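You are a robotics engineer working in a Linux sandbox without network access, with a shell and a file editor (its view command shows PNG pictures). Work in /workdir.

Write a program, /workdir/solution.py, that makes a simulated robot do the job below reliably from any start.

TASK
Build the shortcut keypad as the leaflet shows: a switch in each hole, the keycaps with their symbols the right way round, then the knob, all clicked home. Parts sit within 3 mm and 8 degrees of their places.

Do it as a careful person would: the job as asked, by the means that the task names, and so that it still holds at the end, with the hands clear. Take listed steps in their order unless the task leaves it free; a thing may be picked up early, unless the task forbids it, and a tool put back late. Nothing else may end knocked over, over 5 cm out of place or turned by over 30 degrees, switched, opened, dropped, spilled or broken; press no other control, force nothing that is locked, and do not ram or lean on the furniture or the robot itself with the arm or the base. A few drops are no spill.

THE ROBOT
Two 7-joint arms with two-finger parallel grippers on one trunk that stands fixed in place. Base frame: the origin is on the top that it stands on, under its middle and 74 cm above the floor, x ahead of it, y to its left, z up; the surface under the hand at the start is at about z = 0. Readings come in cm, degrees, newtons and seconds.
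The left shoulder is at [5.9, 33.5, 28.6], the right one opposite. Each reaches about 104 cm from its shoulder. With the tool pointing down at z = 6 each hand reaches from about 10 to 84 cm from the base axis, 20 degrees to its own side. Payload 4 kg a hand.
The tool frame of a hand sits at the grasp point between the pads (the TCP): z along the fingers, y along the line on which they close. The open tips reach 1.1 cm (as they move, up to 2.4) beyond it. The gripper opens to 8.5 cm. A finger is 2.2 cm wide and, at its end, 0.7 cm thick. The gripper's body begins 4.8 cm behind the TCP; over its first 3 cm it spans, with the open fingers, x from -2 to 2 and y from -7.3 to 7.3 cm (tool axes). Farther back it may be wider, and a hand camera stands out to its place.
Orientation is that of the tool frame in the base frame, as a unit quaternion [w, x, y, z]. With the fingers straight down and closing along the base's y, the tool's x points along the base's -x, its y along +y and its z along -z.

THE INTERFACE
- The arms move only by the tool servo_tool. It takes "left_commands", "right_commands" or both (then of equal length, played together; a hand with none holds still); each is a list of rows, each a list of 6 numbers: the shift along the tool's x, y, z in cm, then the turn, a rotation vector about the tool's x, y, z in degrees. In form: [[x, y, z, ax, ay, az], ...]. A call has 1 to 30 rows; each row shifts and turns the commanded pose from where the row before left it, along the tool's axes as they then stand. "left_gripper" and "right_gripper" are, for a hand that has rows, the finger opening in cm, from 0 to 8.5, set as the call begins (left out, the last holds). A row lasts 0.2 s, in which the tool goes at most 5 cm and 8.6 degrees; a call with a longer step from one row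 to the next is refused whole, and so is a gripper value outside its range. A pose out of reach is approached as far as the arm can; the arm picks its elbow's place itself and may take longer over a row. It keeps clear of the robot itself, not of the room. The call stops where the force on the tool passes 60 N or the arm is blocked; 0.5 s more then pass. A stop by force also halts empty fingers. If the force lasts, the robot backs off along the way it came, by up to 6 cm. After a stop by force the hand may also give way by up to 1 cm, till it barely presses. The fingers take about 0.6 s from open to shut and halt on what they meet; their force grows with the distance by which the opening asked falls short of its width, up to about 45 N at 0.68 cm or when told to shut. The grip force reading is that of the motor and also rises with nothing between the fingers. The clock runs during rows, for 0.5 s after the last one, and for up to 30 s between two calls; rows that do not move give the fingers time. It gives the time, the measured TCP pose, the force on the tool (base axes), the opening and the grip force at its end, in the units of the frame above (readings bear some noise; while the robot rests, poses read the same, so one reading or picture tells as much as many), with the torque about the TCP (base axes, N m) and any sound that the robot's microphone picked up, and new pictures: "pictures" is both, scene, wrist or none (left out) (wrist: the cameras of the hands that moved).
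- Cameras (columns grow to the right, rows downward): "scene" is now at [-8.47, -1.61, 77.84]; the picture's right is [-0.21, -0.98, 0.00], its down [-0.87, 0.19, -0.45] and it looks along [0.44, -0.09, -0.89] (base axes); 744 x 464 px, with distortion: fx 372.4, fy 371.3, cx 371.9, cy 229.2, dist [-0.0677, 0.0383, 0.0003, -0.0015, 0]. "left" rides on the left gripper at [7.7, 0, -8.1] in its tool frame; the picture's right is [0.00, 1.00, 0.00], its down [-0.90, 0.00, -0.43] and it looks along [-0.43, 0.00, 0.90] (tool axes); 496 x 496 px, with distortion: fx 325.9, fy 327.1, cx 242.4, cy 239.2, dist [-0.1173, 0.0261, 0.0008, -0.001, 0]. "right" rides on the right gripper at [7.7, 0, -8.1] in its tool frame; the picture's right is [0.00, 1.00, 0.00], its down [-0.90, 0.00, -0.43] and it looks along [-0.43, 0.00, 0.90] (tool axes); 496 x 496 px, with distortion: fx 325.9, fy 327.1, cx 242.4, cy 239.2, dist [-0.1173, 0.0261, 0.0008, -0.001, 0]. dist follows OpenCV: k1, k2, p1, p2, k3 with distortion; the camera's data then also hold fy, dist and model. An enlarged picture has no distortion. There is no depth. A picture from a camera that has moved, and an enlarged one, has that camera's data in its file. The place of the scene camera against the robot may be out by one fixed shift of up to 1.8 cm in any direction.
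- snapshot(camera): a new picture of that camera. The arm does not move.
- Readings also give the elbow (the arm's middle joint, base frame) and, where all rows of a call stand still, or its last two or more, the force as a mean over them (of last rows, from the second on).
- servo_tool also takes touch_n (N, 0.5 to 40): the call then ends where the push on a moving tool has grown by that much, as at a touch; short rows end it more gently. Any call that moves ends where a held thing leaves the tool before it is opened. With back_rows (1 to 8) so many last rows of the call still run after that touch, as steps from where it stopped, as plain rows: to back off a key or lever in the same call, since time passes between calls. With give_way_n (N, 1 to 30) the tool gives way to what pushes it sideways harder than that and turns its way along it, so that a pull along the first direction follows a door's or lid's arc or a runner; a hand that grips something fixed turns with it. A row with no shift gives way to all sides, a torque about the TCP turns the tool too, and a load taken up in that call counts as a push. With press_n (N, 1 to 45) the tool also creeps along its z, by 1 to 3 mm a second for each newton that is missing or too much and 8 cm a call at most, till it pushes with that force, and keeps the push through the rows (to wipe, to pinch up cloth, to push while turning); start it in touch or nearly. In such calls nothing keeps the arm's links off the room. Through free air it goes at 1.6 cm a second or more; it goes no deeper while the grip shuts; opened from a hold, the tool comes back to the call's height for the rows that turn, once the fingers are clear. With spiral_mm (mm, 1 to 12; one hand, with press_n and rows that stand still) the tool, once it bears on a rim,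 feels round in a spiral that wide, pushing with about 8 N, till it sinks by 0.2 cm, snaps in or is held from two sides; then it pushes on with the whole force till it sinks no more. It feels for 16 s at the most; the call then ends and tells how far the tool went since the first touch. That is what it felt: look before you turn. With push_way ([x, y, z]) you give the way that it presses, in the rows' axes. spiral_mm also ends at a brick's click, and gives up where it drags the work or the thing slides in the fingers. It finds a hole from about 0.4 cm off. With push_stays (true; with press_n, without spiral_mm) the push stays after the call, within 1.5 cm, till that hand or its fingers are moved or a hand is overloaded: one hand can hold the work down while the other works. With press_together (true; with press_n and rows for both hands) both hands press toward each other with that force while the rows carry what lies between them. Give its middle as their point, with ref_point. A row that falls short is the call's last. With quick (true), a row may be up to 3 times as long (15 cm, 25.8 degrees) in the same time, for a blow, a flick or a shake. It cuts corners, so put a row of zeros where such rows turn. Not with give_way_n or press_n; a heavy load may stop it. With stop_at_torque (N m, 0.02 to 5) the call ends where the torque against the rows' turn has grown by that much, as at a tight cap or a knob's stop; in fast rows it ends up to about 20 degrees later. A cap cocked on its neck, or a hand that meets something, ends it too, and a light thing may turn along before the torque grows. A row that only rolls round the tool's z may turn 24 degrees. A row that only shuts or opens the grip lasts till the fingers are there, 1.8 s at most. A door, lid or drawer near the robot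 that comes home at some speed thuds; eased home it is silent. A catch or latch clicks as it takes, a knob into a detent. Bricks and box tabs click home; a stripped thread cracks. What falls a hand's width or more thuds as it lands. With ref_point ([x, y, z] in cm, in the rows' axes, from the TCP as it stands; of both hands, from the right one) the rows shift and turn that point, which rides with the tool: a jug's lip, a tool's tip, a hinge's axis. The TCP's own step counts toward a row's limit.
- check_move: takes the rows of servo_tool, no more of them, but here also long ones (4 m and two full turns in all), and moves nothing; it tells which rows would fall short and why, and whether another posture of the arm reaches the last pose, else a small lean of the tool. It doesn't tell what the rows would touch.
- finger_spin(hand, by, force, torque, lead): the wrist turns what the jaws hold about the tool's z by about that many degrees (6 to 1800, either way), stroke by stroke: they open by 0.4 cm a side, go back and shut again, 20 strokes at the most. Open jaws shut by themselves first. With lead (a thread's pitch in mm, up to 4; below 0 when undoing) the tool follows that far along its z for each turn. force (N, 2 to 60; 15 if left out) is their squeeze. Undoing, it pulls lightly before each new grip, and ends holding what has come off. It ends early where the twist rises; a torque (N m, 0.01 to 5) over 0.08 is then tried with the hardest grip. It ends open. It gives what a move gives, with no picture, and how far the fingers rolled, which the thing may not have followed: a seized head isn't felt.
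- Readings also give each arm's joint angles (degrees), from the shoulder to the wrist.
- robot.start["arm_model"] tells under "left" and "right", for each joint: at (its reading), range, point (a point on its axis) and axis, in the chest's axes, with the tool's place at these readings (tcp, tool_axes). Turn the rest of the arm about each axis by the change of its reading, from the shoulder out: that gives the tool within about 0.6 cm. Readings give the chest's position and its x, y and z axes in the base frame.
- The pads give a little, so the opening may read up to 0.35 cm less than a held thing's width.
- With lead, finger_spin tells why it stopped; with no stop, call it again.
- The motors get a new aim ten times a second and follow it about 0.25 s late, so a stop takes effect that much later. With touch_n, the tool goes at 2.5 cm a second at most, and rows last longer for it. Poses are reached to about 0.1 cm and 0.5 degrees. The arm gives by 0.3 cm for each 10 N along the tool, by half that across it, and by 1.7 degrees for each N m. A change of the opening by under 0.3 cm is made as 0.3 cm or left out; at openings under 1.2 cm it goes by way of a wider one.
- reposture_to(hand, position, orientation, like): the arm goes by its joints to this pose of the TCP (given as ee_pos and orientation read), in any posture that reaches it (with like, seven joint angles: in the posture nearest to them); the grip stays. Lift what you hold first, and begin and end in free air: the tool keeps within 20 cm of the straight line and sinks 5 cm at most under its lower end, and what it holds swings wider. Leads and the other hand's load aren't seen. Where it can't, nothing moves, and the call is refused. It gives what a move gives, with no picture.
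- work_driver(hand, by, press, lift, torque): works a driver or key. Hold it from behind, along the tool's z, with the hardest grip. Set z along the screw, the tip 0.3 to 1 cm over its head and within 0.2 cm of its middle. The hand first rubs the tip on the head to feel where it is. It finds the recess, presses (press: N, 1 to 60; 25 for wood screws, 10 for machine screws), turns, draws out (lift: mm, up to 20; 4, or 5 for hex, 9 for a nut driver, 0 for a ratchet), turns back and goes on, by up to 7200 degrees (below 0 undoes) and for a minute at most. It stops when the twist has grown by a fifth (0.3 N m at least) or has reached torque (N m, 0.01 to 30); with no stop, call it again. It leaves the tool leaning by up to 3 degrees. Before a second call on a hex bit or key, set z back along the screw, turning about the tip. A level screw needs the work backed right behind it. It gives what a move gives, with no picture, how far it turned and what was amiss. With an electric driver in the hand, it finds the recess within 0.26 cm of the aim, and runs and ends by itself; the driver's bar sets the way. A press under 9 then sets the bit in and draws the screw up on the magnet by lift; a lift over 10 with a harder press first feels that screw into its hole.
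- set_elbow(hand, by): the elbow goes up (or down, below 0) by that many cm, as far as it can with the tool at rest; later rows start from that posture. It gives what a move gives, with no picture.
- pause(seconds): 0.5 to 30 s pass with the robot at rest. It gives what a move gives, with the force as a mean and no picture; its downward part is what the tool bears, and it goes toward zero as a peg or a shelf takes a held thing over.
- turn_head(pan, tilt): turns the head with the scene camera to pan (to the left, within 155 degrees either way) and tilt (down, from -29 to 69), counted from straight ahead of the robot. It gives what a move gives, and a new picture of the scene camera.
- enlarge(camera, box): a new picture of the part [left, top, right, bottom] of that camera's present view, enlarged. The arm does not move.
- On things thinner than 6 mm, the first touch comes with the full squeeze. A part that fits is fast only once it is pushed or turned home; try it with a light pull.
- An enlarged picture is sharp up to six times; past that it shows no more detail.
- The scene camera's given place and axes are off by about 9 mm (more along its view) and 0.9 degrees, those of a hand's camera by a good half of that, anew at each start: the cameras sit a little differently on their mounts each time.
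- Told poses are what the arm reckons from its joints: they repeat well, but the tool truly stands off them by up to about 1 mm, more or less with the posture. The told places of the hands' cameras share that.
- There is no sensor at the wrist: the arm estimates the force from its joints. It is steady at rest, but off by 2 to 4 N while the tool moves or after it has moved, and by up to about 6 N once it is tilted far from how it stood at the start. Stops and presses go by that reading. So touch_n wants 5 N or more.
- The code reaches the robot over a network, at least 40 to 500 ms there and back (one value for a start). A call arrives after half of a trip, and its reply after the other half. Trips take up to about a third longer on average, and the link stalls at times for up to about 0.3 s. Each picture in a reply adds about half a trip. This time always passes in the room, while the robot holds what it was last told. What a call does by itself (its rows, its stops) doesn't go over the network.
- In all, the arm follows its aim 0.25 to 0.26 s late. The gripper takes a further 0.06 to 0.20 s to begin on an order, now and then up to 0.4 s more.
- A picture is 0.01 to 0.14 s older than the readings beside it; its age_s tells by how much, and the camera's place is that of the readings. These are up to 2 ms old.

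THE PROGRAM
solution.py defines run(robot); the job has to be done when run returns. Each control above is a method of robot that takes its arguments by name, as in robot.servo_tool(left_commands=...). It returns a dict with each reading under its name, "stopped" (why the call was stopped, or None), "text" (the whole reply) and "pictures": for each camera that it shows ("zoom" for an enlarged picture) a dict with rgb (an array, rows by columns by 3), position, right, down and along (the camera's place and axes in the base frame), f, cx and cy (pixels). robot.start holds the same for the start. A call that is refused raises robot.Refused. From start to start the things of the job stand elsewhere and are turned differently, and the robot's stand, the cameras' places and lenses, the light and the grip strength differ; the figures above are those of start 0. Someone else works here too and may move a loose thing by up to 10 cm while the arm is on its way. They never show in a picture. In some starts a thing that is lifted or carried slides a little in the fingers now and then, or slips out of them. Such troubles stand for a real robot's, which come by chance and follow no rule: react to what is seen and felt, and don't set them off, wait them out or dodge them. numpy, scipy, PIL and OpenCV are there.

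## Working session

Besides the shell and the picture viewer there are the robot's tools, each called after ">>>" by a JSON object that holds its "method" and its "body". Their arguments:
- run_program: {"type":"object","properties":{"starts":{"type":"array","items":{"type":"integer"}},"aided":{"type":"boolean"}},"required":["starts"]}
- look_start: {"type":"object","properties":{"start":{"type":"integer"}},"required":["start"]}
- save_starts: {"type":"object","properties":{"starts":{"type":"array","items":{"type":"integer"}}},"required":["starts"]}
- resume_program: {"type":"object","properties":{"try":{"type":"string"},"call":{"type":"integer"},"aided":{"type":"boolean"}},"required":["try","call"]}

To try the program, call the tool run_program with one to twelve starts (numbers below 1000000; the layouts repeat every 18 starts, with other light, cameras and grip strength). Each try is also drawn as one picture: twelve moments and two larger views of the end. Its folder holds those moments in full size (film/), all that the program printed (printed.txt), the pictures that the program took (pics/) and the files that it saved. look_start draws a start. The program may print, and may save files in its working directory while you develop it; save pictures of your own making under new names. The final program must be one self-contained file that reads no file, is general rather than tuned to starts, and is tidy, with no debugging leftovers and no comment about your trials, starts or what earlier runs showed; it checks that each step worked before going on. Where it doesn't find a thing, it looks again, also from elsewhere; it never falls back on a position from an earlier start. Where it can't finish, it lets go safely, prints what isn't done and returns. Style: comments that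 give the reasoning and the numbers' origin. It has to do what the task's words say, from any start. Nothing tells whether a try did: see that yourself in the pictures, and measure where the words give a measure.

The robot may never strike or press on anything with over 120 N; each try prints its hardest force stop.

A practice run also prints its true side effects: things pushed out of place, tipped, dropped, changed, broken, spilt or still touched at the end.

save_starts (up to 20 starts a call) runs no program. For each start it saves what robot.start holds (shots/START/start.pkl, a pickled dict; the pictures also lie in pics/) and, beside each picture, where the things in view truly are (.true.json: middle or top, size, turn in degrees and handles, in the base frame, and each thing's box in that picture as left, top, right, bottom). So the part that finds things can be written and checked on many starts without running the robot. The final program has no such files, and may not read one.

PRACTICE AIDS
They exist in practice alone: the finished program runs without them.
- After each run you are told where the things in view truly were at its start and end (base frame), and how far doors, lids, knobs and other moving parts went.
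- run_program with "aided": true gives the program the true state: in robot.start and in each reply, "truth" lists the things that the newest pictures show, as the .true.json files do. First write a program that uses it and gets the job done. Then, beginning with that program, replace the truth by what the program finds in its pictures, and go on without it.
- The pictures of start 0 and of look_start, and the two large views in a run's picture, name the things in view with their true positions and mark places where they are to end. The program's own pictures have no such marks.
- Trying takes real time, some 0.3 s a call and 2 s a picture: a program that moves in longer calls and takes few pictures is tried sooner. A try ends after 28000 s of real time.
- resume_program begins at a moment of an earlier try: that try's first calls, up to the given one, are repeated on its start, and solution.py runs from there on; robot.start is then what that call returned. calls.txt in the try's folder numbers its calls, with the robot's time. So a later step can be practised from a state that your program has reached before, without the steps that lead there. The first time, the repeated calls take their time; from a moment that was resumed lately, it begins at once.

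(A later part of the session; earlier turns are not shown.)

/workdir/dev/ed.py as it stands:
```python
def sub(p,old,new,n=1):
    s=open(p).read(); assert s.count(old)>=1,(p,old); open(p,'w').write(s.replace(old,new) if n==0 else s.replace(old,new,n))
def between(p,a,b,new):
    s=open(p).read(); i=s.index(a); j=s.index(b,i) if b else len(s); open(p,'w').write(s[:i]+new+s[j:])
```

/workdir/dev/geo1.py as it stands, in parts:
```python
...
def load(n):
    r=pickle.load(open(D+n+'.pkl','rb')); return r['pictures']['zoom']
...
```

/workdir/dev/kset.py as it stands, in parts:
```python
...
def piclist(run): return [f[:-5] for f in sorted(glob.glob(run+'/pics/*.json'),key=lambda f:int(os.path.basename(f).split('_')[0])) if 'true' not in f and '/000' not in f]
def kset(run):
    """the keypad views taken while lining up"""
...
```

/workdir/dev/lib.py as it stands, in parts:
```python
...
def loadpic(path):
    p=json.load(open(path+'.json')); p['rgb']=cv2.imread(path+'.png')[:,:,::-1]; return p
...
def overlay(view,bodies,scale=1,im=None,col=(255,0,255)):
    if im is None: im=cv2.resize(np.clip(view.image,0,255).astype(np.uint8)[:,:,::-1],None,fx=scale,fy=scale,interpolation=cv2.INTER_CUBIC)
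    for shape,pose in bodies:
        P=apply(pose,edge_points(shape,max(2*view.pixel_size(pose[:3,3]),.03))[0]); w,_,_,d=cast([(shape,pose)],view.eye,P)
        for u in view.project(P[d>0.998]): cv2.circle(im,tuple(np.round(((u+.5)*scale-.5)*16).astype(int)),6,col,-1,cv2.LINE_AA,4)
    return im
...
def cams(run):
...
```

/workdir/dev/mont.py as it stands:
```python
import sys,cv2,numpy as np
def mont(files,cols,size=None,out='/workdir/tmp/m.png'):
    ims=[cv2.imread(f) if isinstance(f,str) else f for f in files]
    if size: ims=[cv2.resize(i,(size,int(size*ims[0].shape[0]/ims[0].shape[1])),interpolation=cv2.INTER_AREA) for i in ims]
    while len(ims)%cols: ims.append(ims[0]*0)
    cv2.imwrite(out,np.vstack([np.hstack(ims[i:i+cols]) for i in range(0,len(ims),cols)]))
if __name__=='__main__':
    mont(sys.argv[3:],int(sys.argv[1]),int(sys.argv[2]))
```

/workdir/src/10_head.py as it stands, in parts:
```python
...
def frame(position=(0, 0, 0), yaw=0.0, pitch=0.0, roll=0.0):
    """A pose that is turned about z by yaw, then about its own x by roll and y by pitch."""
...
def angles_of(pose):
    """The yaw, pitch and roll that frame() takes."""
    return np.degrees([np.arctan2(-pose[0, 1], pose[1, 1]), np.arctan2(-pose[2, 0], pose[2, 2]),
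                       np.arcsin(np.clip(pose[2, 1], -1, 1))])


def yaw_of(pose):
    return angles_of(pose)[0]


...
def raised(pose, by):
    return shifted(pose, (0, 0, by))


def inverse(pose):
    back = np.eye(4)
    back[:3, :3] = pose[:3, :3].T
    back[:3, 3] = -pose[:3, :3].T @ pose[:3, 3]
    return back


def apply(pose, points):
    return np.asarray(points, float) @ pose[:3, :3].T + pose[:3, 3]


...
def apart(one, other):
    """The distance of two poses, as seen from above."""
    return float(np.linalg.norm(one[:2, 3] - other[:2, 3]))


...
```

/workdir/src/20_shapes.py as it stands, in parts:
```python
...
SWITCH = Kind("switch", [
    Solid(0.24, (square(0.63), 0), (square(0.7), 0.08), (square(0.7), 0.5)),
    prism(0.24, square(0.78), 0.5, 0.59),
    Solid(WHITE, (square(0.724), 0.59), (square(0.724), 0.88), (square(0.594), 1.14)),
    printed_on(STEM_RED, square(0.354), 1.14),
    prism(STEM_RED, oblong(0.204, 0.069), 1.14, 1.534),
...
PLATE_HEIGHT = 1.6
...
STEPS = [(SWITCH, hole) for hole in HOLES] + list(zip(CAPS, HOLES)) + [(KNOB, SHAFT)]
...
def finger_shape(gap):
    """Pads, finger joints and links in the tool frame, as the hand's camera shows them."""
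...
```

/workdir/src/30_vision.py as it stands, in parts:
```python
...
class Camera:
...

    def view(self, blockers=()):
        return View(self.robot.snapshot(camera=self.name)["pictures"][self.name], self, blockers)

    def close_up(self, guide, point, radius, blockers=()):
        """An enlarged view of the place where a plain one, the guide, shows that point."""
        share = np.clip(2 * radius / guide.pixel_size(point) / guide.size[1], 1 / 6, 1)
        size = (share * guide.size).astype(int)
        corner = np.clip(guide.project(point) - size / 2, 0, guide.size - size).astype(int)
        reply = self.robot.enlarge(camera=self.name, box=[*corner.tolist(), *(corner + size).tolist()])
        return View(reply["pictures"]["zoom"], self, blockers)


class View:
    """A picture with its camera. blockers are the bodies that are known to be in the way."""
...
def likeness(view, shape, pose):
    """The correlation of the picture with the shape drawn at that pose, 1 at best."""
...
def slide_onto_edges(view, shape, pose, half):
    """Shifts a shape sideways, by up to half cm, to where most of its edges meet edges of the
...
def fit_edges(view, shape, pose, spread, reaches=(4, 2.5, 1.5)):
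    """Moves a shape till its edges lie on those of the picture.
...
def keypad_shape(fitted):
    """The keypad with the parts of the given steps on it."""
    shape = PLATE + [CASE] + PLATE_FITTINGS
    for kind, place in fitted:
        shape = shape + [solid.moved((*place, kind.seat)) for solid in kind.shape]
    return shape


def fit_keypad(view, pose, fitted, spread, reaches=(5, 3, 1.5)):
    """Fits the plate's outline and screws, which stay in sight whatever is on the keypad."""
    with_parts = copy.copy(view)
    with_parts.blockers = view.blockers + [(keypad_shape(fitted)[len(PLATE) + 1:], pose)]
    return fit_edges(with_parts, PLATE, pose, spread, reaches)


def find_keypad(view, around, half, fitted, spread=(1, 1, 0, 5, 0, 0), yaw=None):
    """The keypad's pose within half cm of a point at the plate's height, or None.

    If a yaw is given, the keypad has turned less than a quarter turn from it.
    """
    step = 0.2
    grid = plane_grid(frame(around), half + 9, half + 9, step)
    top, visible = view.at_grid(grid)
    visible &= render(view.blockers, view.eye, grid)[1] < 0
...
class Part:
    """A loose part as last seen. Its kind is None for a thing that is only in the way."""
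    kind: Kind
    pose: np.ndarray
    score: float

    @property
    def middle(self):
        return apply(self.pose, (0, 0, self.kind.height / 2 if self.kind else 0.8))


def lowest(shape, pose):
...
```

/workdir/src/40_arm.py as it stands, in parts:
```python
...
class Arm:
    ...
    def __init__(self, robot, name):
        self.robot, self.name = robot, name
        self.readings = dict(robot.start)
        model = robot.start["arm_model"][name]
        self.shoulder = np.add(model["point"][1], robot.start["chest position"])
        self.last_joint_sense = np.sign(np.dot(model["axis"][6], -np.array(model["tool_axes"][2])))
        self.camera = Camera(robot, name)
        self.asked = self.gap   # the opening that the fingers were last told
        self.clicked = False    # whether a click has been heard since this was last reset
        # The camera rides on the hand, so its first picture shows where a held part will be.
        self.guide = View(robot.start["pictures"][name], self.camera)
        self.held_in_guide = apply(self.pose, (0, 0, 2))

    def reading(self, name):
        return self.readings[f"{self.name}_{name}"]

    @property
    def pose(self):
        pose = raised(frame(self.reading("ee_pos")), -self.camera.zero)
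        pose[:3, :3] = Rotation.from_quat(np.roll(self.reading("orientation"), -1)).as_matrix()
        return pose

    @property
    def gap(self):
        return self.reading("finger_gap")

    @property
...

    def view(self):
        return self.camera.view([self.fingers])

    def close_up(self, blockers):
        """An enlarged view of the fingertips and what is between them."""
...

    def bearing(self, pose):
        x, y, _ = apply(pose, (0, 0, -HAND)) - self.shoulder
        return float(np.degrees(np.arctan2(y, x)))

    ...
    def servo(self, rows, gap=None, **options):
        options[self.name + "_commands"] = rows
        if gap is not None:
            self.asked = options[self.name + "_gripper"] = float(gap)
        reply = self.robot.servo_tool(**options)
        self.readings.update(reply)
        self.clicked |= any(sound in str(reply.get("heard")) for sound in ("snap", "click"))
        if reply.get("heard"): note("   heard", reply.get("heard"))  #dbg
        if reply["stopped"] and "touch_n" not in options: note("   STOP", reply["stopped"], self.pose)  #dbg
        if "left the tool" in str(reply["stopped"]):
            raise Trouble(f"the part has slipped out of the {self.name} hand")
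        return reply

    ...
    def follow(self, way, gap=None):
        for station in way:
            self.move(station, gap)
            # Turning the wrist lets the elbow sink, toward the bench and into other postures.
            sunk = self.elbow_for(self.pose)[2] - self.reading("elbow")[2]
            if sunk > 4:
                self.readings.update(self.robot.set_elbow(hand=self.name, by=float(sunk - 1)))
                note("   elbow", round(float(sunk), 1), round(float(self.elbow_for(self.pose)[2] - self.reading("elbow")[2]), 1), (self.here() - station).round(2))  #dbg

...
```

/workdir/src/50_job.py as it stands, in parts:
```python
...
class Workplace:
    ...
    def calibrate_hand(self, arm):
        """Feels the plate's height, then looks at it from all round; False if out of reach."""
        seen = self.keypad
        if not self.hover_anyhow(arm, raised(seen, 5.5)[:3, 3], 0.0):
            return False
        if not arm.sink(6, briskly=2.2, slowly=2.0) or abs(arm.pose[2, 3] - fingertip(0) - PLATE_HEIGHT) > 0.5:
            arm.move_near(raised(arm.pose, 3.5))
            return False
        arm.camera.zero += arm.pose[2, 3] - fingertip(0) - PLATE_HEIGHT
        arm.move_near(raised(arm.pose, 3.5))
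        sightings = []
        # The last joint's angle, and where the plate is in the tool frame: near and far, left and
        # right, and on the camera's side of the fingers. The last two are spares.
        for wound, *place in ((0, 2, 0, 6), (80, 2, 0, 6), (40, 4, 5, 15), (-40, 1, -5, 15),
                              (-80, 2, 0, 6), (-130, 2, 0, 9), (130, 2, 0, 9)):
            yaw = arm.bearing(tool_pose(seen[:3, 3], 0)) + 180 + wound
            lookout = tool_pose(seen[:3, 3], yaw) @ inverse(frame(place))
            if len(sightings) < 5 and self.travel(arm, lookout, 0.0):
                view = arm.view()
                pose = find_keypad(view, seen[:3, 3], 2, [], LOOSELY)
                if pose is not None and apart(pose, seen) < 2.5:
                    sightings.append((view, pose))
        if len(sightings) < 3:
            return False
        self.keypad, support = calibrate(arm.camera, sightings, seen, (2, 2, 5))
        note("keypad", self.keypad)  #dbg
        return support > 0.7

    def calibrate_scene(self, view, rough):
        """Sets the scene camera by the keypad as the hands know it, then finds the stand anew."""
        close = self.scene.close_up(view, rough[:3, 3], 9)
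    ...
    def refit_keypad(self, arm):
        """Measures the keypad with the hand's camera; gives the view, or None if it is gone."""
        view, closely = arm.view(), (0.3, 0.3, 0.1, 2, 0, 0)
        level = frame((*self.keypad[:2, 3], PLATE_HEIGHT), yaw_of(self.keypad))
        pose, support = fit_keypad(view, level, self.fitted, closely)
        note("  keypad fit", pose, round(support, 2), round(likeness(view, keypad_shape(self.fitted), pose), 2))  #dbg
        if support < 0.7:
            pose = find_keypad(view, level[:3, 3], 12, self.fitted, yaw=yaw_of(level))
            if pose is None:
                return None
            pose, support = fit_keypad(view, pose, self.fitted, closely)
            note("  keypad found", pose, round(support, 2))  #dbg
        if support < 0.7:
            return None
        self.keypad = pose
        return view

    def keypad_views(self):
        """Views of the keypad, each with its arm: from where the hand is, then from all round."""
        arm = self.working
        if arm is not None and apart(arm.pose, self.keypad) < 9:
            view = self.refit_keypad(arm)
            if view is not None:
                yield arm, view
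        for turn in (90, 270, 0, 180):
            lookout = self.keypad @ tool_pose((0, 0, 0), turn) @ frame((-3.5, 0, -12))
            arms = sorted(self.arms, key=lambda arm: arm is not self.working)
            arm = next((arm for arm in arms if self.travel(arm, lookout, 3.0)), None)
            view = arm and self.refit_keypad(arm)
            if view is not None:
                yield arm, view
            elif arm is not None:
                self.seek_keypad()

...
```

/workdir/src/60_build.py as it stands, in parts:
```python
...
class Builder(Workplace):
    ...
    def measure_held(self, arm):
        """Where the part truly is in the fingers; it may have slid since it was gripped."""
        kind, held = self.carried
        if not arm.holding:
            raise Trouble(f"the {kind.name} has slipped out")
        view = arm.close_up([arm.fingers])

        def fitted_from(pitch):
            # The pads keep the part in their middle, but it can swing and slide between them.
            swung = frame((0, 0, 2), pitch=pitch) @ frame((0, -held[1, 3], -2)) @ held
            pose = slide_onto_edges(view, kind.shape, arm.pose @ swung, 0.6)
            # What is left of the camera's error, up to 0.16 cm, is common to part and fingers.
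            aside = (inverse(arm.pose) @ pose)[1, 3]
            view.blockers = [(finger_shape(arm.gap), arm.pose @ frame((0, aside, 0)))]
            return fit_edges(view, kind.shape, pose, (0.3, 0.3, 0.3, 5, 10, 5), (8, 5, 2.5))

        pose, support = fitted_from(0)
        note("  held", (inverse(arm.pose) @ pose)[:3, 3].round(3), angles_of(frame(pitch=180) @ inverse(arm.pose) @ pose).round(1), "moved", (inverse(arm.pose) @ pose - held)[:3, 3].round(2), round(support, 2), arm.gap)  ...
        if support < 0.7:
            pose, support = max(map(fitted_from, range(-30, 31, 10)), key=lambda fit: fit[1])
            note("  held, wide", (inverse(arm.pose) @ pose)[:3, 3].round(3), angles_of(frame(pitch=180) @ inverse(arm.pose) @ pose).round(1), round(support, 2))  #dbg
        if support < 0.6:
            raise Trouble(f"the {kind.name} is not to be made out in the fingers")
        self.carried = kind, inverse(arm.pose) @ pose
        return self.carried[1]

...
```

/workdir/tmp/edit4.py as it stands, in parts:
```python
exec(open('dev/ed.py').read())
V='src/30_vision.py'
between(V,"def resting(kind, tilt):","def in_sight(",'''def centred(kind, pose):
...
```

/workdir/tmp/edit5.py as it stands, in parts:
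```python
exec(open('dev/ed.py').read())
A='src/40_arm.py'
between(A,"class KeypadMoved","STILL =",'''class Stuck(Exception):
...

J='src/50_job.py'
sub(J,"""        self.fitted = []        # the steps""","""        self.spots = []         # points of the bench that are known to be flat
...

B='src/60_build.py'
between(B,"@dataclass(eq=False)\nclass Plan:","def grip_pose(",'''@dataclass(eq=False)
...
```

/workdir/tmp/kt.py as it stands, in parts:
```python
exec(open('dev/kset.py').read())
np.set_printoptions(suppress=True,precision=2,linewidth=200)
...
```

```bash
cd /workdir && awk '/=== step 5/,/=== step 7/' runs/017_start8/log.txt | cut -c1-210 | head -70; grep calibrate runs/017_start8/log.txt
```

```text
  583  === step 5 switch
  584  plan right switch (13.78 13.22 0.00 | 6.3 0.0 0.0) grip (13.78 13.22 2.92 | -83.7 180.0 0.0) to (18.36 -10.74 4.06 | -107.8 -180.0 0.0) home 61
  584~   travel right (13.78 13.22 8.92 | -83.7 180.0 0.0) 1 [50.9, 29.4, -24.7, 122.6, 22.5, 32.3, -20.2]
  589    seen [('swi', [22.2, 22.8], 0.87), ('swi', [13.7, 13.0], 0.76)] [(0.48, 0.88, [0.93])]
  590  plan right switch (13.72 12.96 0.00 | 8.1 -0.0 -0.0) grip (13.72 12.96 2.92 | -81.9 180.0 0.0) to (18.36 -10.74 4.06 | -107.8 -180.0 0.0) home 62
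  590~   travel right (13.72 12.96 7.32 | -81.9 180.0 0.0) 1 [60.6, 40.9, -30.8, 98.2, 26.4, 48.6, -6.8]
  591~    settle [-0.01 -0.02  4.35] [0.1 0.2 0.3]
  595~    sink 7 2.35 [2.2, -0.8, 0.6] stopped in row 21 (right hand): the force on the tool changed by as mu
  595    bench 0.03
  597    gripped (13.73 12.98 2.94 | -82.1 -179.7 -0.1) 1.44 18.0 [0.6, 0.8, -1.3]
  599~   travel right (18.36 -10.74 7.36 | -107.8 -180.0 0.0) 1 [60.9, 41.8, -30.0, 100.1, 27.7, 45.4, -6.5]
  603    held [-0.163  0.007  2.935] [90.2 -0.3 -0.2] moved [-0.13  0.01  0.02] 0.82 1.44
  604    keypad fit (18.19 -5.68 1.65 | 72.1 0.0 0.0) 0.94 0.85
  609~    sink 10 4.83 [0.4, 0.6, 0.8] None
  609~    settle [-0.    0.03  0.75] [ 0.2  0.3 -0.4]
  609    hover [-0.    0.03  0.75] [ 0.2  0.3 -0.4]
  612~    sink 7 4.53 [1.9, 0.7, 1.4] stopped in row 6 (right hand): the force on the tool changed by as muc
  612    touch [-0.02  0.02  0.45] [ 0.2  0.3 -0.4] [1.9, 0.7, 1.4]
  648    felt [0.01 0.18 0.04] False 1.44
  652    keypad fit (18.27 -5.39 1.62 | 71.7 0.0 -0.0) 1.0 0.78
  652    home? switch [0.  0.  0.1] 0.4 (1.0, 0.92, [0.93])
  656~    sink 10 5.55 [1.9, 1.5, 0.1] None
  661     heard snap
  661~    sink 22 4.96 [1.4, 0.9, 2.6] stopped in row 15 (right hand): the force on the tool changed by as mu
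  661    pressed 22 True [ 0.09 -0.01 -0.03] [1.4, 0.9, 2.6] 0.0
  663  === step 6 switch
  663  plan right switch (22.17 22.83 0.00 | 18.0 -0.0 -0.0) grip (22.17 22.83 2.92 | -72.0 180.0 0.0) to (19.13 -8.20 4.04 | -108.3 180.0 0.0) home 29
  664~   travel right (22.17 22.83 8.92 | -72.0 180.0 0.0) 1 [41.2, 22.0, -24.4, 138.1, 22.5, 23.4, -13.1]
  667    seen [('swi', [22.2, 22.8], 0.82)] [(0.73, 0.81, [0.93])]
  668  plan right switch (22.16 22.83 0.00 | 18.3 0.0 -0.0) grip (22.16 22.83 2.92 | -71.7 180.0 0.0) to (19.13 -8.20 4.04 | -108.3 180.0 0.0) home 29
  668~   travel right (22.16 22.83 7.32 | -71.7 180.0 0.0) 1 [58.2, 52.8, -31.7, 72.5, 28.3, 62.4, 15.0]
  669~    settle [-0.02 -0.01  4.38] [ 0.  -0.2  0. ]
  672~    sink 7 2.34 [0.7, 0.1, -0.4] stopped in row 21 (right hand): the force on the tool changed by as mu
  672    bench 0.02
  675    gripped (22.12 22.80 2.90 | -71.8 179.8 -0.0) 1.44 18.1 [0.7, 1.0, -0.9]
  677~   travel right (19.13 -8.20 7.34 | -108.3 180.0 0.0) 1 [58.5, 53.8, -30.9, 73.5, 28.5, 60.4, 15.1]
  683  INJECT drop switch [7.1 4.7 0. ] [ 0.5 -0.6]
  685  TROUBLE Trouble('injected')
  690~   travel right (14.94 -4.29 13.62 | 161.7 -180.0 0.0) 1 [57.1, 25.9, -25.1, 112.8, 15.3, 44.3, -19.3]
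  694    keypad fit (18.27 -5.38 1.61 | 71.7 0.0 -0.0) 1.0 0.88
  694    home? switch [0.  0.  0.1] -0.0 (1.0, 0.0, [-0.24])
  695~    stray? [18.  -1.7  2.9] []
  695~    stray? [16.6 -6.   3. ] []
  696~    stray? [17.3 -4.   2.8] []
  697~    stray? [15.9 -8.3  2.9] []
  698~    stray? [ 18.3 -13.6   0.8] []
  701~   travel right (21.59 -6.48 13.61 | -18.3 180.0 -0.0) 1 [69.3, 14.6, -3.6, 127.3, 1.2, 38.0, -91.7]
  705    keypad fit (18.26 -5.40 1.63 | 71.7 0.0 -0.0) 1.0 0.82
  705    home? switch [ 0.  -0.   0.1] 0.0 (1.0, 0.0, [0.06])
  707~    stray? [17.5 -1.6  3. ] []
  707~    stray? [16.8 -3.8  2.9] []
  708~    stray? [15.4 -8.1  3. ] []
  709~    stray? [16.1 -6.   3. ] []
  709~   travel right (19.36 -2.08 13.63 | 71.7 -180.0 -0.0) None [23.4, 21.8, -46.0, 125.1, 24.2, 41.9, 75.5]
  711~   travel right (45.00 -43.00 38.00 | 180.0 180.0 0.0) 1 [23.4, 21.8, -46.0, 125.1, 24.2, 41.9, 75.5]
  715~   travel left (19.36 -2.08 13.63 | 71.7 -180.0 -0.0) 1 [13.0, 13.5, 36.3, 79.5, -7.7, 89.7, 22.8]
  719    keypad fit (18.33 -5.14 1.64 | 71.6 -0.0 0.0) 1.0 0.86
  719    home? switch [0.  0.  0.1] -0.0 (1.0, 0.0, [-0.19])
  720~    stray? [16.4 -6.   2.9] []
  721~    stray? [ 18.1 -13.3   0.8] [([17.9, -13.5, 0.8], 180, 0.24, (0.39, 0.0, [0.33]))]
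  722~    stray? [17.8 -1.6  3. ] []
  722~    stray? [15.5 -8.2  2.9] []
  723~    stray? [17.  -3.9  2.9] []
  726~   travel left (17.23 -8.46 13.64 | -108.4 -180.0 -0.0) 1 [63.0, 22.7, -8.1, 114.2, 4.8, 43.2, 34.4]
  731    keypad fit (18.34 -5.15 1.63 | 71.6 -0.0 -0.0) 1.0 0.82
  731    home? switch [-0.05 -0.04  0.1 ] 0.0 (1.0, 0.39, [0.24])
  732~    stray? [18.  -1.2  2.9] []
  732~    stray? [19.2 -7.8  2.4] []
  733~    stray? [17.2 -3.4  3. ] []
  734~    stray? [15.8 -7.7  3. ] []
   88  calibrate left 5 [-0.115  0.059 -0.508  0.249  0.141 -0.392  0.065  0.002 -0.151] rms px 0.17 [1.05 1.   0.95] 0.05 1.0 [167. 177. 190. 185. 179.]
  131  calibrate right 5 [-0.024 -0.004  0.024 -0.281  0.829 -0.052 -0.078 -0.303  0.602] rms px 0.45 [1.07 1.   0.93] 0.06 0.97 [204. 178. 206. 208. 198.]
  138  calibrate scene 1 [ 0.733 -0.473  1.791 -1.728  0.097 -1.077  0.     0.    -0.009] rms px 0.77 [1.05 1.   0.95] 0.0 0.98 [206.]
```

```bash
cd /workdir && cat dev/held_set.py; cat > tmp/h.py <<'EOF'
exec(open('dev/kset.py').read())
run='runs/017_start8'
S=kset(run); pics=piclist(run); C=cams(run)
ims=[]
for s in S[3:7]:
    f=pics[pics.index(s['path'])-1]
    v=View(loadpic(f),C[s['hand']]); v.image*=1.8
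    ims.append(overlay(v,[(SWITCH.shape,s['tool']@s['held'])],2))
    print(s['held'][:3,3])
mont(ims,2,700)
EOF
python tmp/h.py; grep " held " runs/017_start8/log.txt
```

```text
exec(open('dev/lib.py').read())
def held_set(run):
    C=cams(run); st=int(run.split('start')[1]); s=pickle.load(open(f'shots/{st%18}/start.pkl','rb'))
    pics=[f[:-5] for f in sorted(glob.glob(run+'/pics/*_zoom.json'),key=lambda f:int(os.path.basename(f).split('_')[0])) if json.load(open(f))['position'][2]<50]
    out=[]; kind=None; hand=None; i=0
    for l in open(run+'/log.txt'):
        if '=== step' in l: kind=next(k for k in KINDS if k.name==' '.join(l.split()[4:]))
        m=re.search(r' plan (\w+) ',l)
        if m: hand=m[1]
        m=re.search(r'gripped \S+ \((.*?)\|(.*?)\)',l)
        m=re.search(r'held \[(.*?)\] \[(.*?)\] moved \[(.*?)\] (\S+) (\S+)',l)
        if m:
            p,a,d=[np.array(m[k].split(),float) for k in (1,2,3)]
            yaw=a[0] if kind is KNOB else round(a[0]/90)*90
            held=frame(p-d)@frame(pitch=180)@frame(yaw=yaw); i+=1
            pic=loadpic(pics[i-1]); v=View(pic,C[hand])
            plain=loadpic(sorted(glob.glob(run+f'/pics/*_{hand}.png'))[0][:-4])
            tool=v.told@inverse(View(s['pictures'][hand],lens()).told)@tool_of(s,hand)
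            v.blockers=[(finger_shape(float(m[5])),tool)]
            out.append(dict(run=run,i=i,kind=kind,view=v,tool=tool,held=held,gap=float(m[5]),score=float(m[4]),path=pics[i-1],hand=hand))
    return out
if __name__=='__main__':
    S=[e for r in sys.argv[1:] for e in held_set(r)]
    bad=[e for e in S if e['score']<0.56 or e['kind'] is KNOB]
    seen=set(); ims=[]
    for e in bad:
        key=(e['run'],e['kind'].name,e['hand'])
        if key in seen: continue
        seen.add(key)
        e['view'].image=e['view'].image*1.5
        im=overlay(e['view'],[(e['kind'].shape,e['tool']@e['held'])]+e['view'].blockers)
        h,w=im.shape[:2]; im=im[int(h*.25):int(h*.85),int(w*.2):int(w*.8)]
        f=f'tmp/h{len(ims)}.png'; cv2.imwrite(f,im); ims.append(f); print(key,e['i'],e['score'],w)
    os.system('python dev/mont.py 4 400 '+' '.join(ims))
[-0.104  0.153  2.938]
[-0.059  0.     2.94 ]
[-0.163  0.007  2.935]
[-0.114  0.012  2.98 ]
  193    held [0.007 0.125 2.925] [-90.2   0.4  -0.1] moved [-0.03  0.04  0.04] 0.89 1.44
  227     STOP stopped in row 3 (left hand): it sank and bears again, or is held from two sides; the commanded pose is now the measured one (15.29 -9.37 4.11 | 72.9 -179.5 -0.6)
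  265    held [-0.079  0.097  2.903] [-90.1  -0.2   0.3] moved [ 0.    0.15 -0.01] 0.89 1.44
  400    held [-0.076  0.094  2.923] [-90.1  -0.    0.3] moved [-0.04  0.1   0.01] 0.89 1.44
  440    held [-0.104  0.153  2.938] [-0.5 -0.9 -0.4] moved [-0.05  0.19  0.02] 0.9 1.44
  557    held [-0.059  0.     2.94 ] [-179.8   -0.3   -0. ] moved [-0.09  0.08  0.03] 0.85 1.44
  603    held [-0.163  0.007  2.935] [90.2 -0.3 -0.2] moved [-0.13  0.01  0.02] 0.82 1.44
  828    held [-0.114  0.012  2.98 ] [-179.9    0.1    0.2] moved [-0.08  0.11  0.05] 0.87 1.44
```

View /workdir/tmp/m.png

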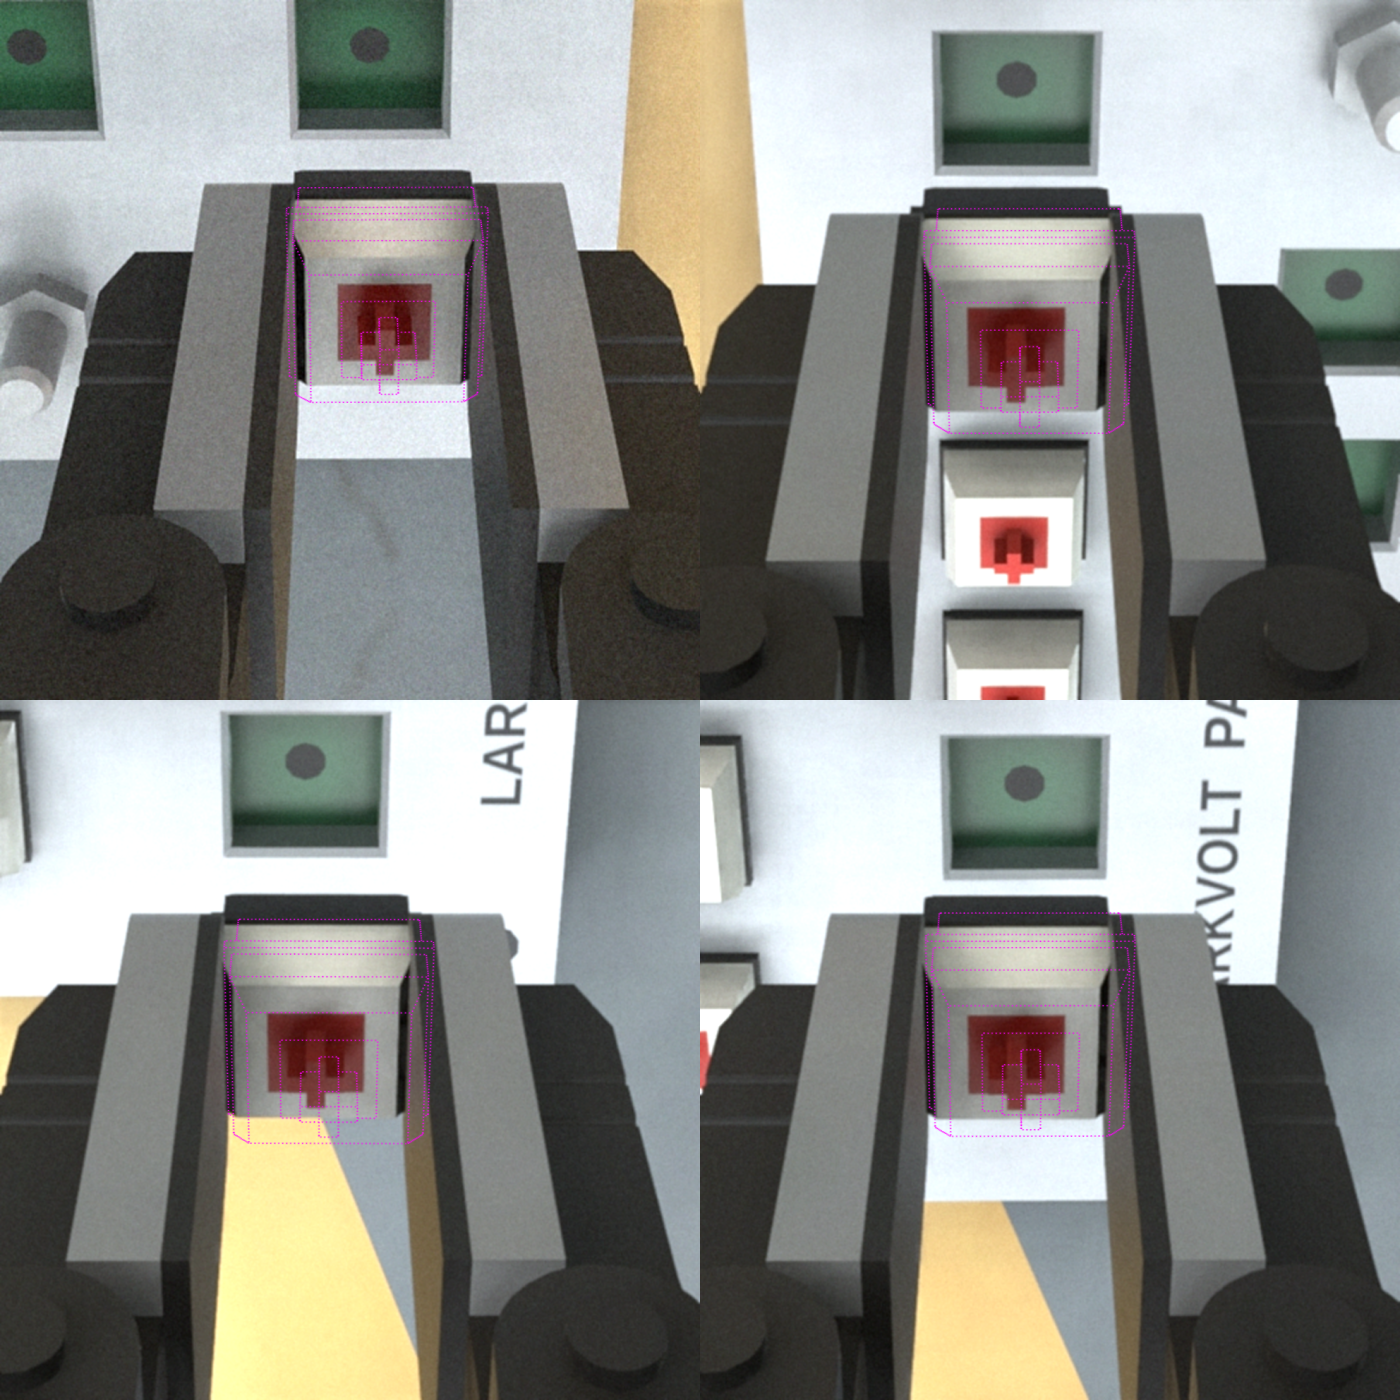

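```bash
cd /workdir && cat > tmp/h.py <<'EOF'
exec(open('dev/kset.py').read())
np.set_printoptions(suppress=True,precision=3,linewidth=200)
run='runs/017_start8'
S=kset(run); pics=piclist(run); C=cams(run)
for s in S:
    f=pics[pics.index(s['path'])-1]
    z=json.load(open(f+'.json')); p=json.load(open(s['path']+'.json'))
    print(f,z['position'],p['position'],z.get('age_s'),p.get('age_s'),s['tool'][:3,3],angles_of(s['tool']))
print(z)
EOF
python tmp/h.py; grep -B1 " held " runs/017_start8/log.txt | cut -c1-120; ls runs/017_start8; sed -n 225,240p runs/017_start8/calls.txt | cut -c1-250
```

```text
runs/017_start8/pics/105_zoom [12.72, -17.11, 15.47] [12.72, -17.11, 15.47] 0.088 0.069 [15.133 -9.746  7.251] [  72.834 -179.711   -0.082]
runs/017_start8/pics/142_zoom [13.46, -14.41, 15.55] [13.47, -14.41, 15.55] 0.093 0.077 [15.977 -7.08   7.329] [  72.18  -179.695   -0.16 ]
runs/017_start8/pics/210_zoom [14.24, -12.09, 15.56] [14.22, -12.17, 15.6] 0.093 0.07 [16.674 -4.791  7.407] [  72.285 -179.906    0.202]
runs/017_start8/pics/238_zoom [14.91, -9.77, 15.48] [14.91, -9.77, 15.49] 0.084 0.071 [17.432 -2.449  7.265] [  72.172 -179.664   -0.275]
runs/017_start8/pics/305_zoom [20.39, 6.89, 15.54] [20.4, 6.91, 15.57] 0.09 0.091 [18.16  -0.553  7.359] [-107.631  179.642    0.263]
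runs/017_start8/pics/334_zoom [20.68, -3.46, 15.64] [20.68, -3.44, 15.66] 0.072 0.089 [ 18.466 -10.902   7.44 ] [-107.657  179.709    0.456]
runs/017_start8/pics/465_zoom [21.49, -0.73, 15.57] [21.49, -0.73, 15.58] 0.07 0.077 [19.147 -8.142  7.351] [-108.543  179.776    0.332]
{'position': [21.49, -0.73, 15.57], 'right': [0.9478, -0.3189, 0.0041], 'down': [-0.2889, -0.8531, 0.4345], 'along': [-0.135, -0.413, -0.9006], 'f': 1195.9, 'cx': 237.6, 'cy': -2.2, 'age_s': 0.07}
  188~   travel left (15.23 -9.99 7.32 | 72.8 180.0 0.0) 1 [10.9, 26.9, -12.3, 126.8, 12.9, 27.2, 41.9]
  193    held [0.007 0.125 2.925] [-90.2   0.4  -0.1] moved [-0.03  0.04  0.04] 0.89 1.44
--
  209    touch [ 0.06 -0.02  0.48] [-0.1 -0.3  0. ] [1.4, 1.7, -0.3]
  227     STOP stopped in row 3 (left hand): it sank and bears again, or is held from two sides; the commanded pose is n
--
  261~   travel left (15.90 -7.17 7.33 | 72.1 180.0 0.0) 1 [33.2, 30.4, -15.2, 119.5, 14.5, 31.8, 25.3]
  265    held [-0.079  0.097  2.903] [-90.1  -0.2   0.3] moved [ 0.    0.15 -0.01] 0.89 1.44
--
  396~   travel left (16.62 -4.94 7.35 | 72.2 -180.0 -0.0) 1 [28.3, 27.9, -13.1, 124.6, 13.0, 28.9, 8.8]
  400    held [-0.076  0.094  2.923] [-90.1  -0.    0.3] moved [-0.04  0.1   0.01] 0.89 1.44
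--
  438~   travel left (17.37 -2.65 7.35 | 72.1 180.0 -0.0) 1 [65.0, 23.4, -21.6, 136.9, 21.6, 22.8, -8.3]
  440    held [-0.104  0.153  2.938] [-0.5 -0.9 -0.4] moved [-0.05  0.19  0.02] 0.9 1.44
--
  553~   travel right (18.11 -0.38 7.34 | -107.8 180.0 -0.0) 1 [61.9, 46.1, -18.7, 85.4, 17.4, 51.2, -34.9]
  557    held [-0.059  0.     2.94 ] [-179.8   -0.3   -0. ] moved [-0.09  0.08  0.03] 0.85 1.44
--
  599~   travel right (18.36 -10.74 7.36 | -107.8 -180.0 0.0) 1 [60.9, 41.8, -30.0, 100.1, 27.7, 45.4, -6.5]
  603    held [-0.163  0.007  2.935] [90.2 -0.3 -0.2] moved [-0.13  0.01  0.02] 0.82 1.44
--
  824~   travel right (19.19 -7.96 7.35 | -108.4 -180.0 0.0) 1 [67.3, 44.1, -34.8, 97.8, 31.9, 48.4, -104.8]
  828    held [-0.114  0.012  2.98 ] [-179.9    0.1    0.2] moved [-0.08  0.11  0.05] 0.87 1.44
calls.txt
film
film.png
log.txt
pics
printed.txt
solution.py
225 401.7 s servo_tool
226 402.9 s servo_tool
227 404.7 s servo_tool
228 406.0 s servo_tool
229 406.3 s check_move
230 408.5 s servo_tool
231 409.8 s servo_tool
232 411.2 s servo_tool
233 412.8 s servo_tool
234 414.4 s servo_tool
235 415.9 s servo_tool
236 416.4 s snapshot
237 417.6 s snapshot
238 421.9 s check_move
239 425.4 s servo_tool
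240 425.7 s snapshot
```

```bash
cd /workdir && cat > tmp/e.py <<'EOF'
exec(open('dev/ed.py').read())
A='src/40_arm.py'
sub(A,'''        self.readings = dict(robot.start)
        model''','''        self.take_readings(robot.start)
        model''')
sub(A,'''        self.held_in_guide = apply(self.pose, (0, 0, 2))

    def reading(self, name):
        return self.readings[f"{self.name}_{name}"]

    @property
    def pose(self):
        pose = raised(frame(self.reading("ee_pos")), -self.camera.zero)
        pose[:3, :3] = Rotation.from_quat(np.roll(self.reading("orientation"), -1)).as_matrix()
        return pose
''','''        self.held_in_guide = apply(self.pose, (0, 0, 2))
        self.tool_in_camera = inverse(self.guide.told) @ self.pose

    def take_readings(self, reply):
        self.readings.update(reply)
        self.told = frame(self.reading("ee_pos"))
        self.told[:3, :3] = Rotation.from_quat(np.roll(self.reading("orientation"), -1)).as_matrix()

    def reading(self, name):
        return self.readings[f"{self.name}_{name}"]

    @property
    def pose(self):
        return raised(self.told, -self.camera.zero)
''')
sub(A,'''        self.take_readings(robot.start)
''','''        self.readings = {}
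        self.take_readings(robot.start)
''')
between(A,'    def view(self):','    def bearing','''    def view(self, enlarged=False):
        """A view from the hand's camera; enlarged, it shows what is between the fingertips."""
        view = self.camera.close_up(self.guide, self.held_in_guide, 2.6) if enlarged else self.camera.view()
        # The arm may creep on by 0.2 cm after a move, so its pose is taken anew from the picture.
        if True: old = self.pose  #dbg
        self.told = raised(view.told, self.camera.zero) @ self.tool_in_camera
        if np.abs(old - self.pose).max() > 0.05: note("   crept", (self.pose - old)[:3, 3].round(2), level=2)  #dbg
        view.blockers = [(finger_shape(self.gap), self.pose)]
        return view

''')
sub(A,'''    @property
    def fingers(self):
        return finger_shape(self.gap), self.pose

''','')
sub(A,'''        reply = self.robot.servo_tool(**options)
        self.readings.update(reply)''','''        reply = self.robot.servo_tool(**options)
        self.take_readings(reply)''')
sub(A,'self.readings.update(self.robot.set_elbow(','self.take_readings(self.robot.set_elbow(')
sub('src/60_build.py','view = arm.close_up([arm.fingers])','view = arm.view(enlarged=True)')
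V='src/30_vision.py'
sub(V,'''    def view(self, blockers=()):
        return View(self.robot.snapshot(camera=self.name)["pictures"][self.name], self, blockers)

    def close_up(self, guide, point, radius, blockers=()):''','''    def view(self):
        return View(self.robot.snapshot(camera=self.name)["pictures"][self.name], self)

    def close_up(self, guide, point, radius):''')
sub(V,'''        return View(reply["pictures"]["zoom"], self, blockers)''','''        return View(reply["pictures"]["zoom"], self)''')
sub(V,'''def find_keypad(view''','''def measure_keypad(view, pose, fitted):
    """The keypad's exact pose, if the view shows it within 0.5 cm of the given one, or None."""
    closely, whole = (0.3, 0.3, 0.1, 2, 0, 0), keypad_shape(fitted)
    # Little of the plate's ends may be in sight, so the holes and keys settle the place along it.
    pose = slide_onto_edges(view, whole, frame((*pose[:2, 3], PLATE_HEIGHT), yaw_of(pose)), 0.5)
    pose, overall = fit_edges(view, whole, pose, closely, (5, 3, 1.5))
    pose, support = fit_keypad(view, pose, fitted, closely, (2.5, 1.5))
    note("  keypad fit", pose, round(support, 2), round(overall, 2))  #dbg
    return pose if support > 0.7 and overall > 0.5 else None


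def find_keypad(view''')
between('src/50_job.py','        view, closely = arm.view()','    def keypad_views','''        view = arm.view()
        pose = measure_keypad(view, self.keypad, self.fitted)
        if pose is None:
            rough = find_keypad(view, self.keypad[:3, 3], 12, self.fitted, yaw=yaw_of(self.keypad))
            pose = None if rough is None else measure_keypad(view, rough, self.fitted)
            note("  keypad found", pose)  #dbg
        if pose is None:
            return None
        self.keypad = pose
        return view

''')
EOF
python tmp/e.py; grep -n "\.fingers\|close_up" src/*; cat > tmp/kt.py <<'EOF'
exec(open('dev/kset.py').read())
np.set_printoptions(suppress=True,precision=2,linewidth=200)
rng=np.random.default_rng(0)
last=[]
def note(*a,level=1): last[:]=a
for run in sys.argv[1:]:
  E=[];fails=0;sups=[];big=[]
  for s in kset(run):
    v=s['view']; K=s['K']; fitted=STEPS[:s['n']]
    P=measure_keypad(v,K,fitted); sups.append(last[2:])
    if P is None: print('none',s['path'],last[2:]); continue
    pl=(*STEPS[s['n']][1],0)
    d=lambda A,B: apply(inverse(B),apply(A,pl))-pl
    for i in range(5):
        pert=(*rng.uniform(-.45,.45,2),0); y=rng.uniform(-1.5,1.5)
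        Q=measure_keypad(v,P@frame(pert,y),fitted)
        if Q is None: fails+=1
        else:
            E.append(d(Q,P))
            if np.abs(E[-1][:2]).max()>.04: print('  off',s['n'],E[-1],last[2:],pert,y)
    for i in range(2):
        pert=(rng.uniform(.8,5)*rng.choice([-1,1]),rng.uniform(-.3,.3),0)
        Q=measure_keypad(v,P@frame(pert),fitted); big.append(last[2:])
        if Q is not None and np.abs(d(Q,P)).max()>.1: print('  FALSE',s['n'],np.round(pert,1),last[2:])
  print(run,len(E),'fails',fails,np.abs(E).max(0),'sup min',np.min(sups,0),'big max',np.max(big,0))
EOF
python tmp/kt.py runs/017_start8 runs/016_start6 runs/016_start5 runs/017_start7 runs/017_start4 runs/016_start1
```

```text
src/30_vision.py:16:    def close_up(self, guide, point, radius):
src/40_arm.py:77:        view = self.camera.close_up(self.guide, self.held_in_guide, 2.6) if enlarged else self.camera.view()
src/50_job.py:205:        close = self.scene.close_up(view, rough[:3, 3], 9)
src/50_job.py:231:            self.take_stock(self.scene.close_up(view, middle, 16.5), middle, 16, tipped)
  FALSE 3 [ 4.8 -0.   0. ] [0.74, 0.52]
  FALSE 5 [ 3.  -0.3  0. ] [0.74, 0.66]
runs/017_start8 35 fails 0 [0. 0. 0.] sup min [0.92 0.73] big max [0.76 0.66]
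  FALSE 9 [1.7 0.  0. ] [0.74, 0.57]
  FALSE 10 [ 2.2 -0.2  0. ] [0.81, 0.59]
  FALSE 14 [ 3.  -0.1  0. ] [0.73, 0.74]
  FALSE 17 [-2.4  0.3  0. ] [0.77, 0.58]
  FALSE 18 [-2.9 -0.2  0. ] [0.71, 0.7]
runs/016_start6 95 fails 0 [0.01 0.   0.  ] sup min [0.8  0.63] big max [0.82 0.74]
  FALSE 2 [-2. -0.  0.] [0.71, 0.56]
  FALSE 5 [1.7 0.2 0. ] [0.73, 0.72]
  FALSE 10 [1.6 0.2 0. ] [0.86, 0.54]
  FALSE 14 [-2.6  0.2  0. ] [0.78, 0.68]
runs/016_start5 94 fails 1 [0. 0. 0.] sup min [0.91 0.69] big max [0.87 0.76]
  off 3 [0.13 0.   0.01] [0.97, 0.77] (np.float64(0.21793017695477473), np.float64(0.02816535035175527), 0) 0.9590607080099165
  off 3 [0.13 0.   0.01] [0.97, 0.75] (np.float64(-0.29453339750671415), np.float64(0.2912887215149648), 0) 0.5431848014184464
  off 3 [0.13 0.   0.01] [0.97, 0.77] (np.float64(0.39582777432879696), np.float64(0.1161727105873594), 0) -0.8245107076356869
  FALSE 6 [-1.9  0.   0. ] [0.76, 0.72]
runs/017_start7 40 fails 0 [0.13 0.   0.01] sup min [0.81 0.69] big max [0.98 0.72]
  FALSE 0 [1.7 0.2 0. ] [0.73, 0.64]
  FALSE 4 [0.9 0.  0. ] [0.72, 0.57]
  FALSE 5 [1.9 0.1 0. ] [0.78, 0.69]
  FALSE 6 [ 1.8 -0.2  0. ] [0.77, 0.57]
  FALSE 6 [ 2.8 -0.2  0. ] [0.77, 0.57]
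  FALSE 8 [-1.9 -0.3  0. ] [0.73, 0.65]
runs/017_start4 75 fails 0 [0. 0. 0.] sup min [0.92 0.65] big max [0.79 0.69]
  FALSE 9 [-0.8 -0.2  0. ] [0.9, 0.65]
  FALSE 9 [1.8 0.1 0. ] [0.76, 0.82]
runs/016_start1 50 fails 0 [0. 0. 0.] sup min [0.93 0.67] big max [0.9  0.82]
```

```bash
cd /workdir && cat > tmp/kt2.py <<'EOF'
exec(open('dev/kset.py').read())
np.set_printoptions(suppress=True,precision=2,linewidth=200)
rng=np.random.default_rng(0)
last=[]
def note(*a,level=1): last[:]=a
s=[s for s in kset('runs/017_start7') if s['n']==3][0]
v=s['view']; fitted=STEPS[:3]
P=measure_keypad(v,s['K'],fitted); print(last[2:]); Q=measure_keypad(v,P@frame((.3,.1,0)),fitted); print(last[2:],s['touch'],apply(inverse(s['K']),P[:3,3]),apply(inverse(s['K']),Q[:3,3]))
mont([overlay(v,[(keypad_shape(fitted),X)],3)[300:1300,300:1200] for X in (P,Q)],2)
for run in sys.argv[1:]:
  good=[];bad=[]
  for s in kset(run):
    v=s['view']; K=s['K']; fitted=STEPS[:s['n']]
    P=measure_keypad(v,K,fitted); good.append(likeness(v,keypad_shape(fitted),P))
    for i in range(4):
        pert=(rng.uniform(.8,5)*rng.choice([-1,1]),0,0)
        Q=measure_keypad(v,P@frame(pert),fitted)
        if Q is not None and apart(P,Q)>.1: bad.append((round(apart(P,Q),1),round(likeness(v,keypad_shape(fitted),Q),2),round(good[-1],2)))
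  print(run,np.sort(good)[:5],bad)
EOF
python tmp/kt2.py runs/017_start8 runs/016_start6 runs/016_start5 runs/017_start7 runs/017_start4 runs/016_start1
```

```text
[0.81, 0.69]
[0.97, 0.76] [0.01 0.01 0.12] [-0.13  0.   -0.01] [ 0.    0.01 -0.  ]
runs/017_start8 [0.75 0.78 0.85 0.86 0.87] [(0.2, 0.76, 0.9), (2.3, 0.57, 0.88), (2.4, 0.77, 0.85), (2.4, 0.55, 0.78), (2.4, 0.55, 0.78), (2.4, 0.55, 0.78)]
runs/016_start6 [0.61 0.66 0.67 0.67 0.7 ] [(2.3, 0.75, 0.89), (2.3, 0.75, 0.89), (2.4, 0.52, 0.83), (2.5, 0.43, 0.7), (2.4, 0.32, 0.75), (2.6, 0.28, 0.75), (4.8, 0.14, 0.72), (2.4, 0.26, 0.72), (2.4, 0.28, 0.74), (2.5, 0.07, 0.66)]
runs/016_start5 [0.55 0.62 0.62 0.65 0.68] [(0.9, 0.31, 0.95), (4.8, 0.59, 0.91), (2.3, 0.67, 0.89), (2.4, 0.74, 0.88), (2.6, 0.66, 0.88), (2.6, 0.66, 0.88), (4.8, 0.48, 0.84), (2.2, 0.33, 0.62), (2.4, 0.22, 0.72), (2.4, 0.29, 0.72)]
runs/017_start7 [0.71 0.72 0.75 0.77 0.78] [(2.4, 0.65, 0.78), (2.4, 0.53, 0.78), (2.4, 0.64, 0.78)]
runs/017_start4 [0.64 0.67 0.67 0.71 0.72] [(2.4, 0.84, 0.94), (2.4, 0.83, 0.94), (1.4, 0.17, 0.94), (2.3, 0.76, 0.9), (3.4, 0.24, 0.9), (2.3, 0.65, 0.86), (0.3, 0.58, 0.8), (2.6, 0.34, 0.67), (2.4, 0.35, 0.67), (2.4, 0.45, 0.67)]
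runs/016_start1 [0.73 0.73 0.83 0.83 0.84] [(1.6, 0.28, 0.95), (2.3, 0.76, 0.89), (2.4, 0.55, 0.84), (2.4, 0.55, 0.84), (2.3, 0.54, 0.83), (2.8, 0.15, 0.73)]
```

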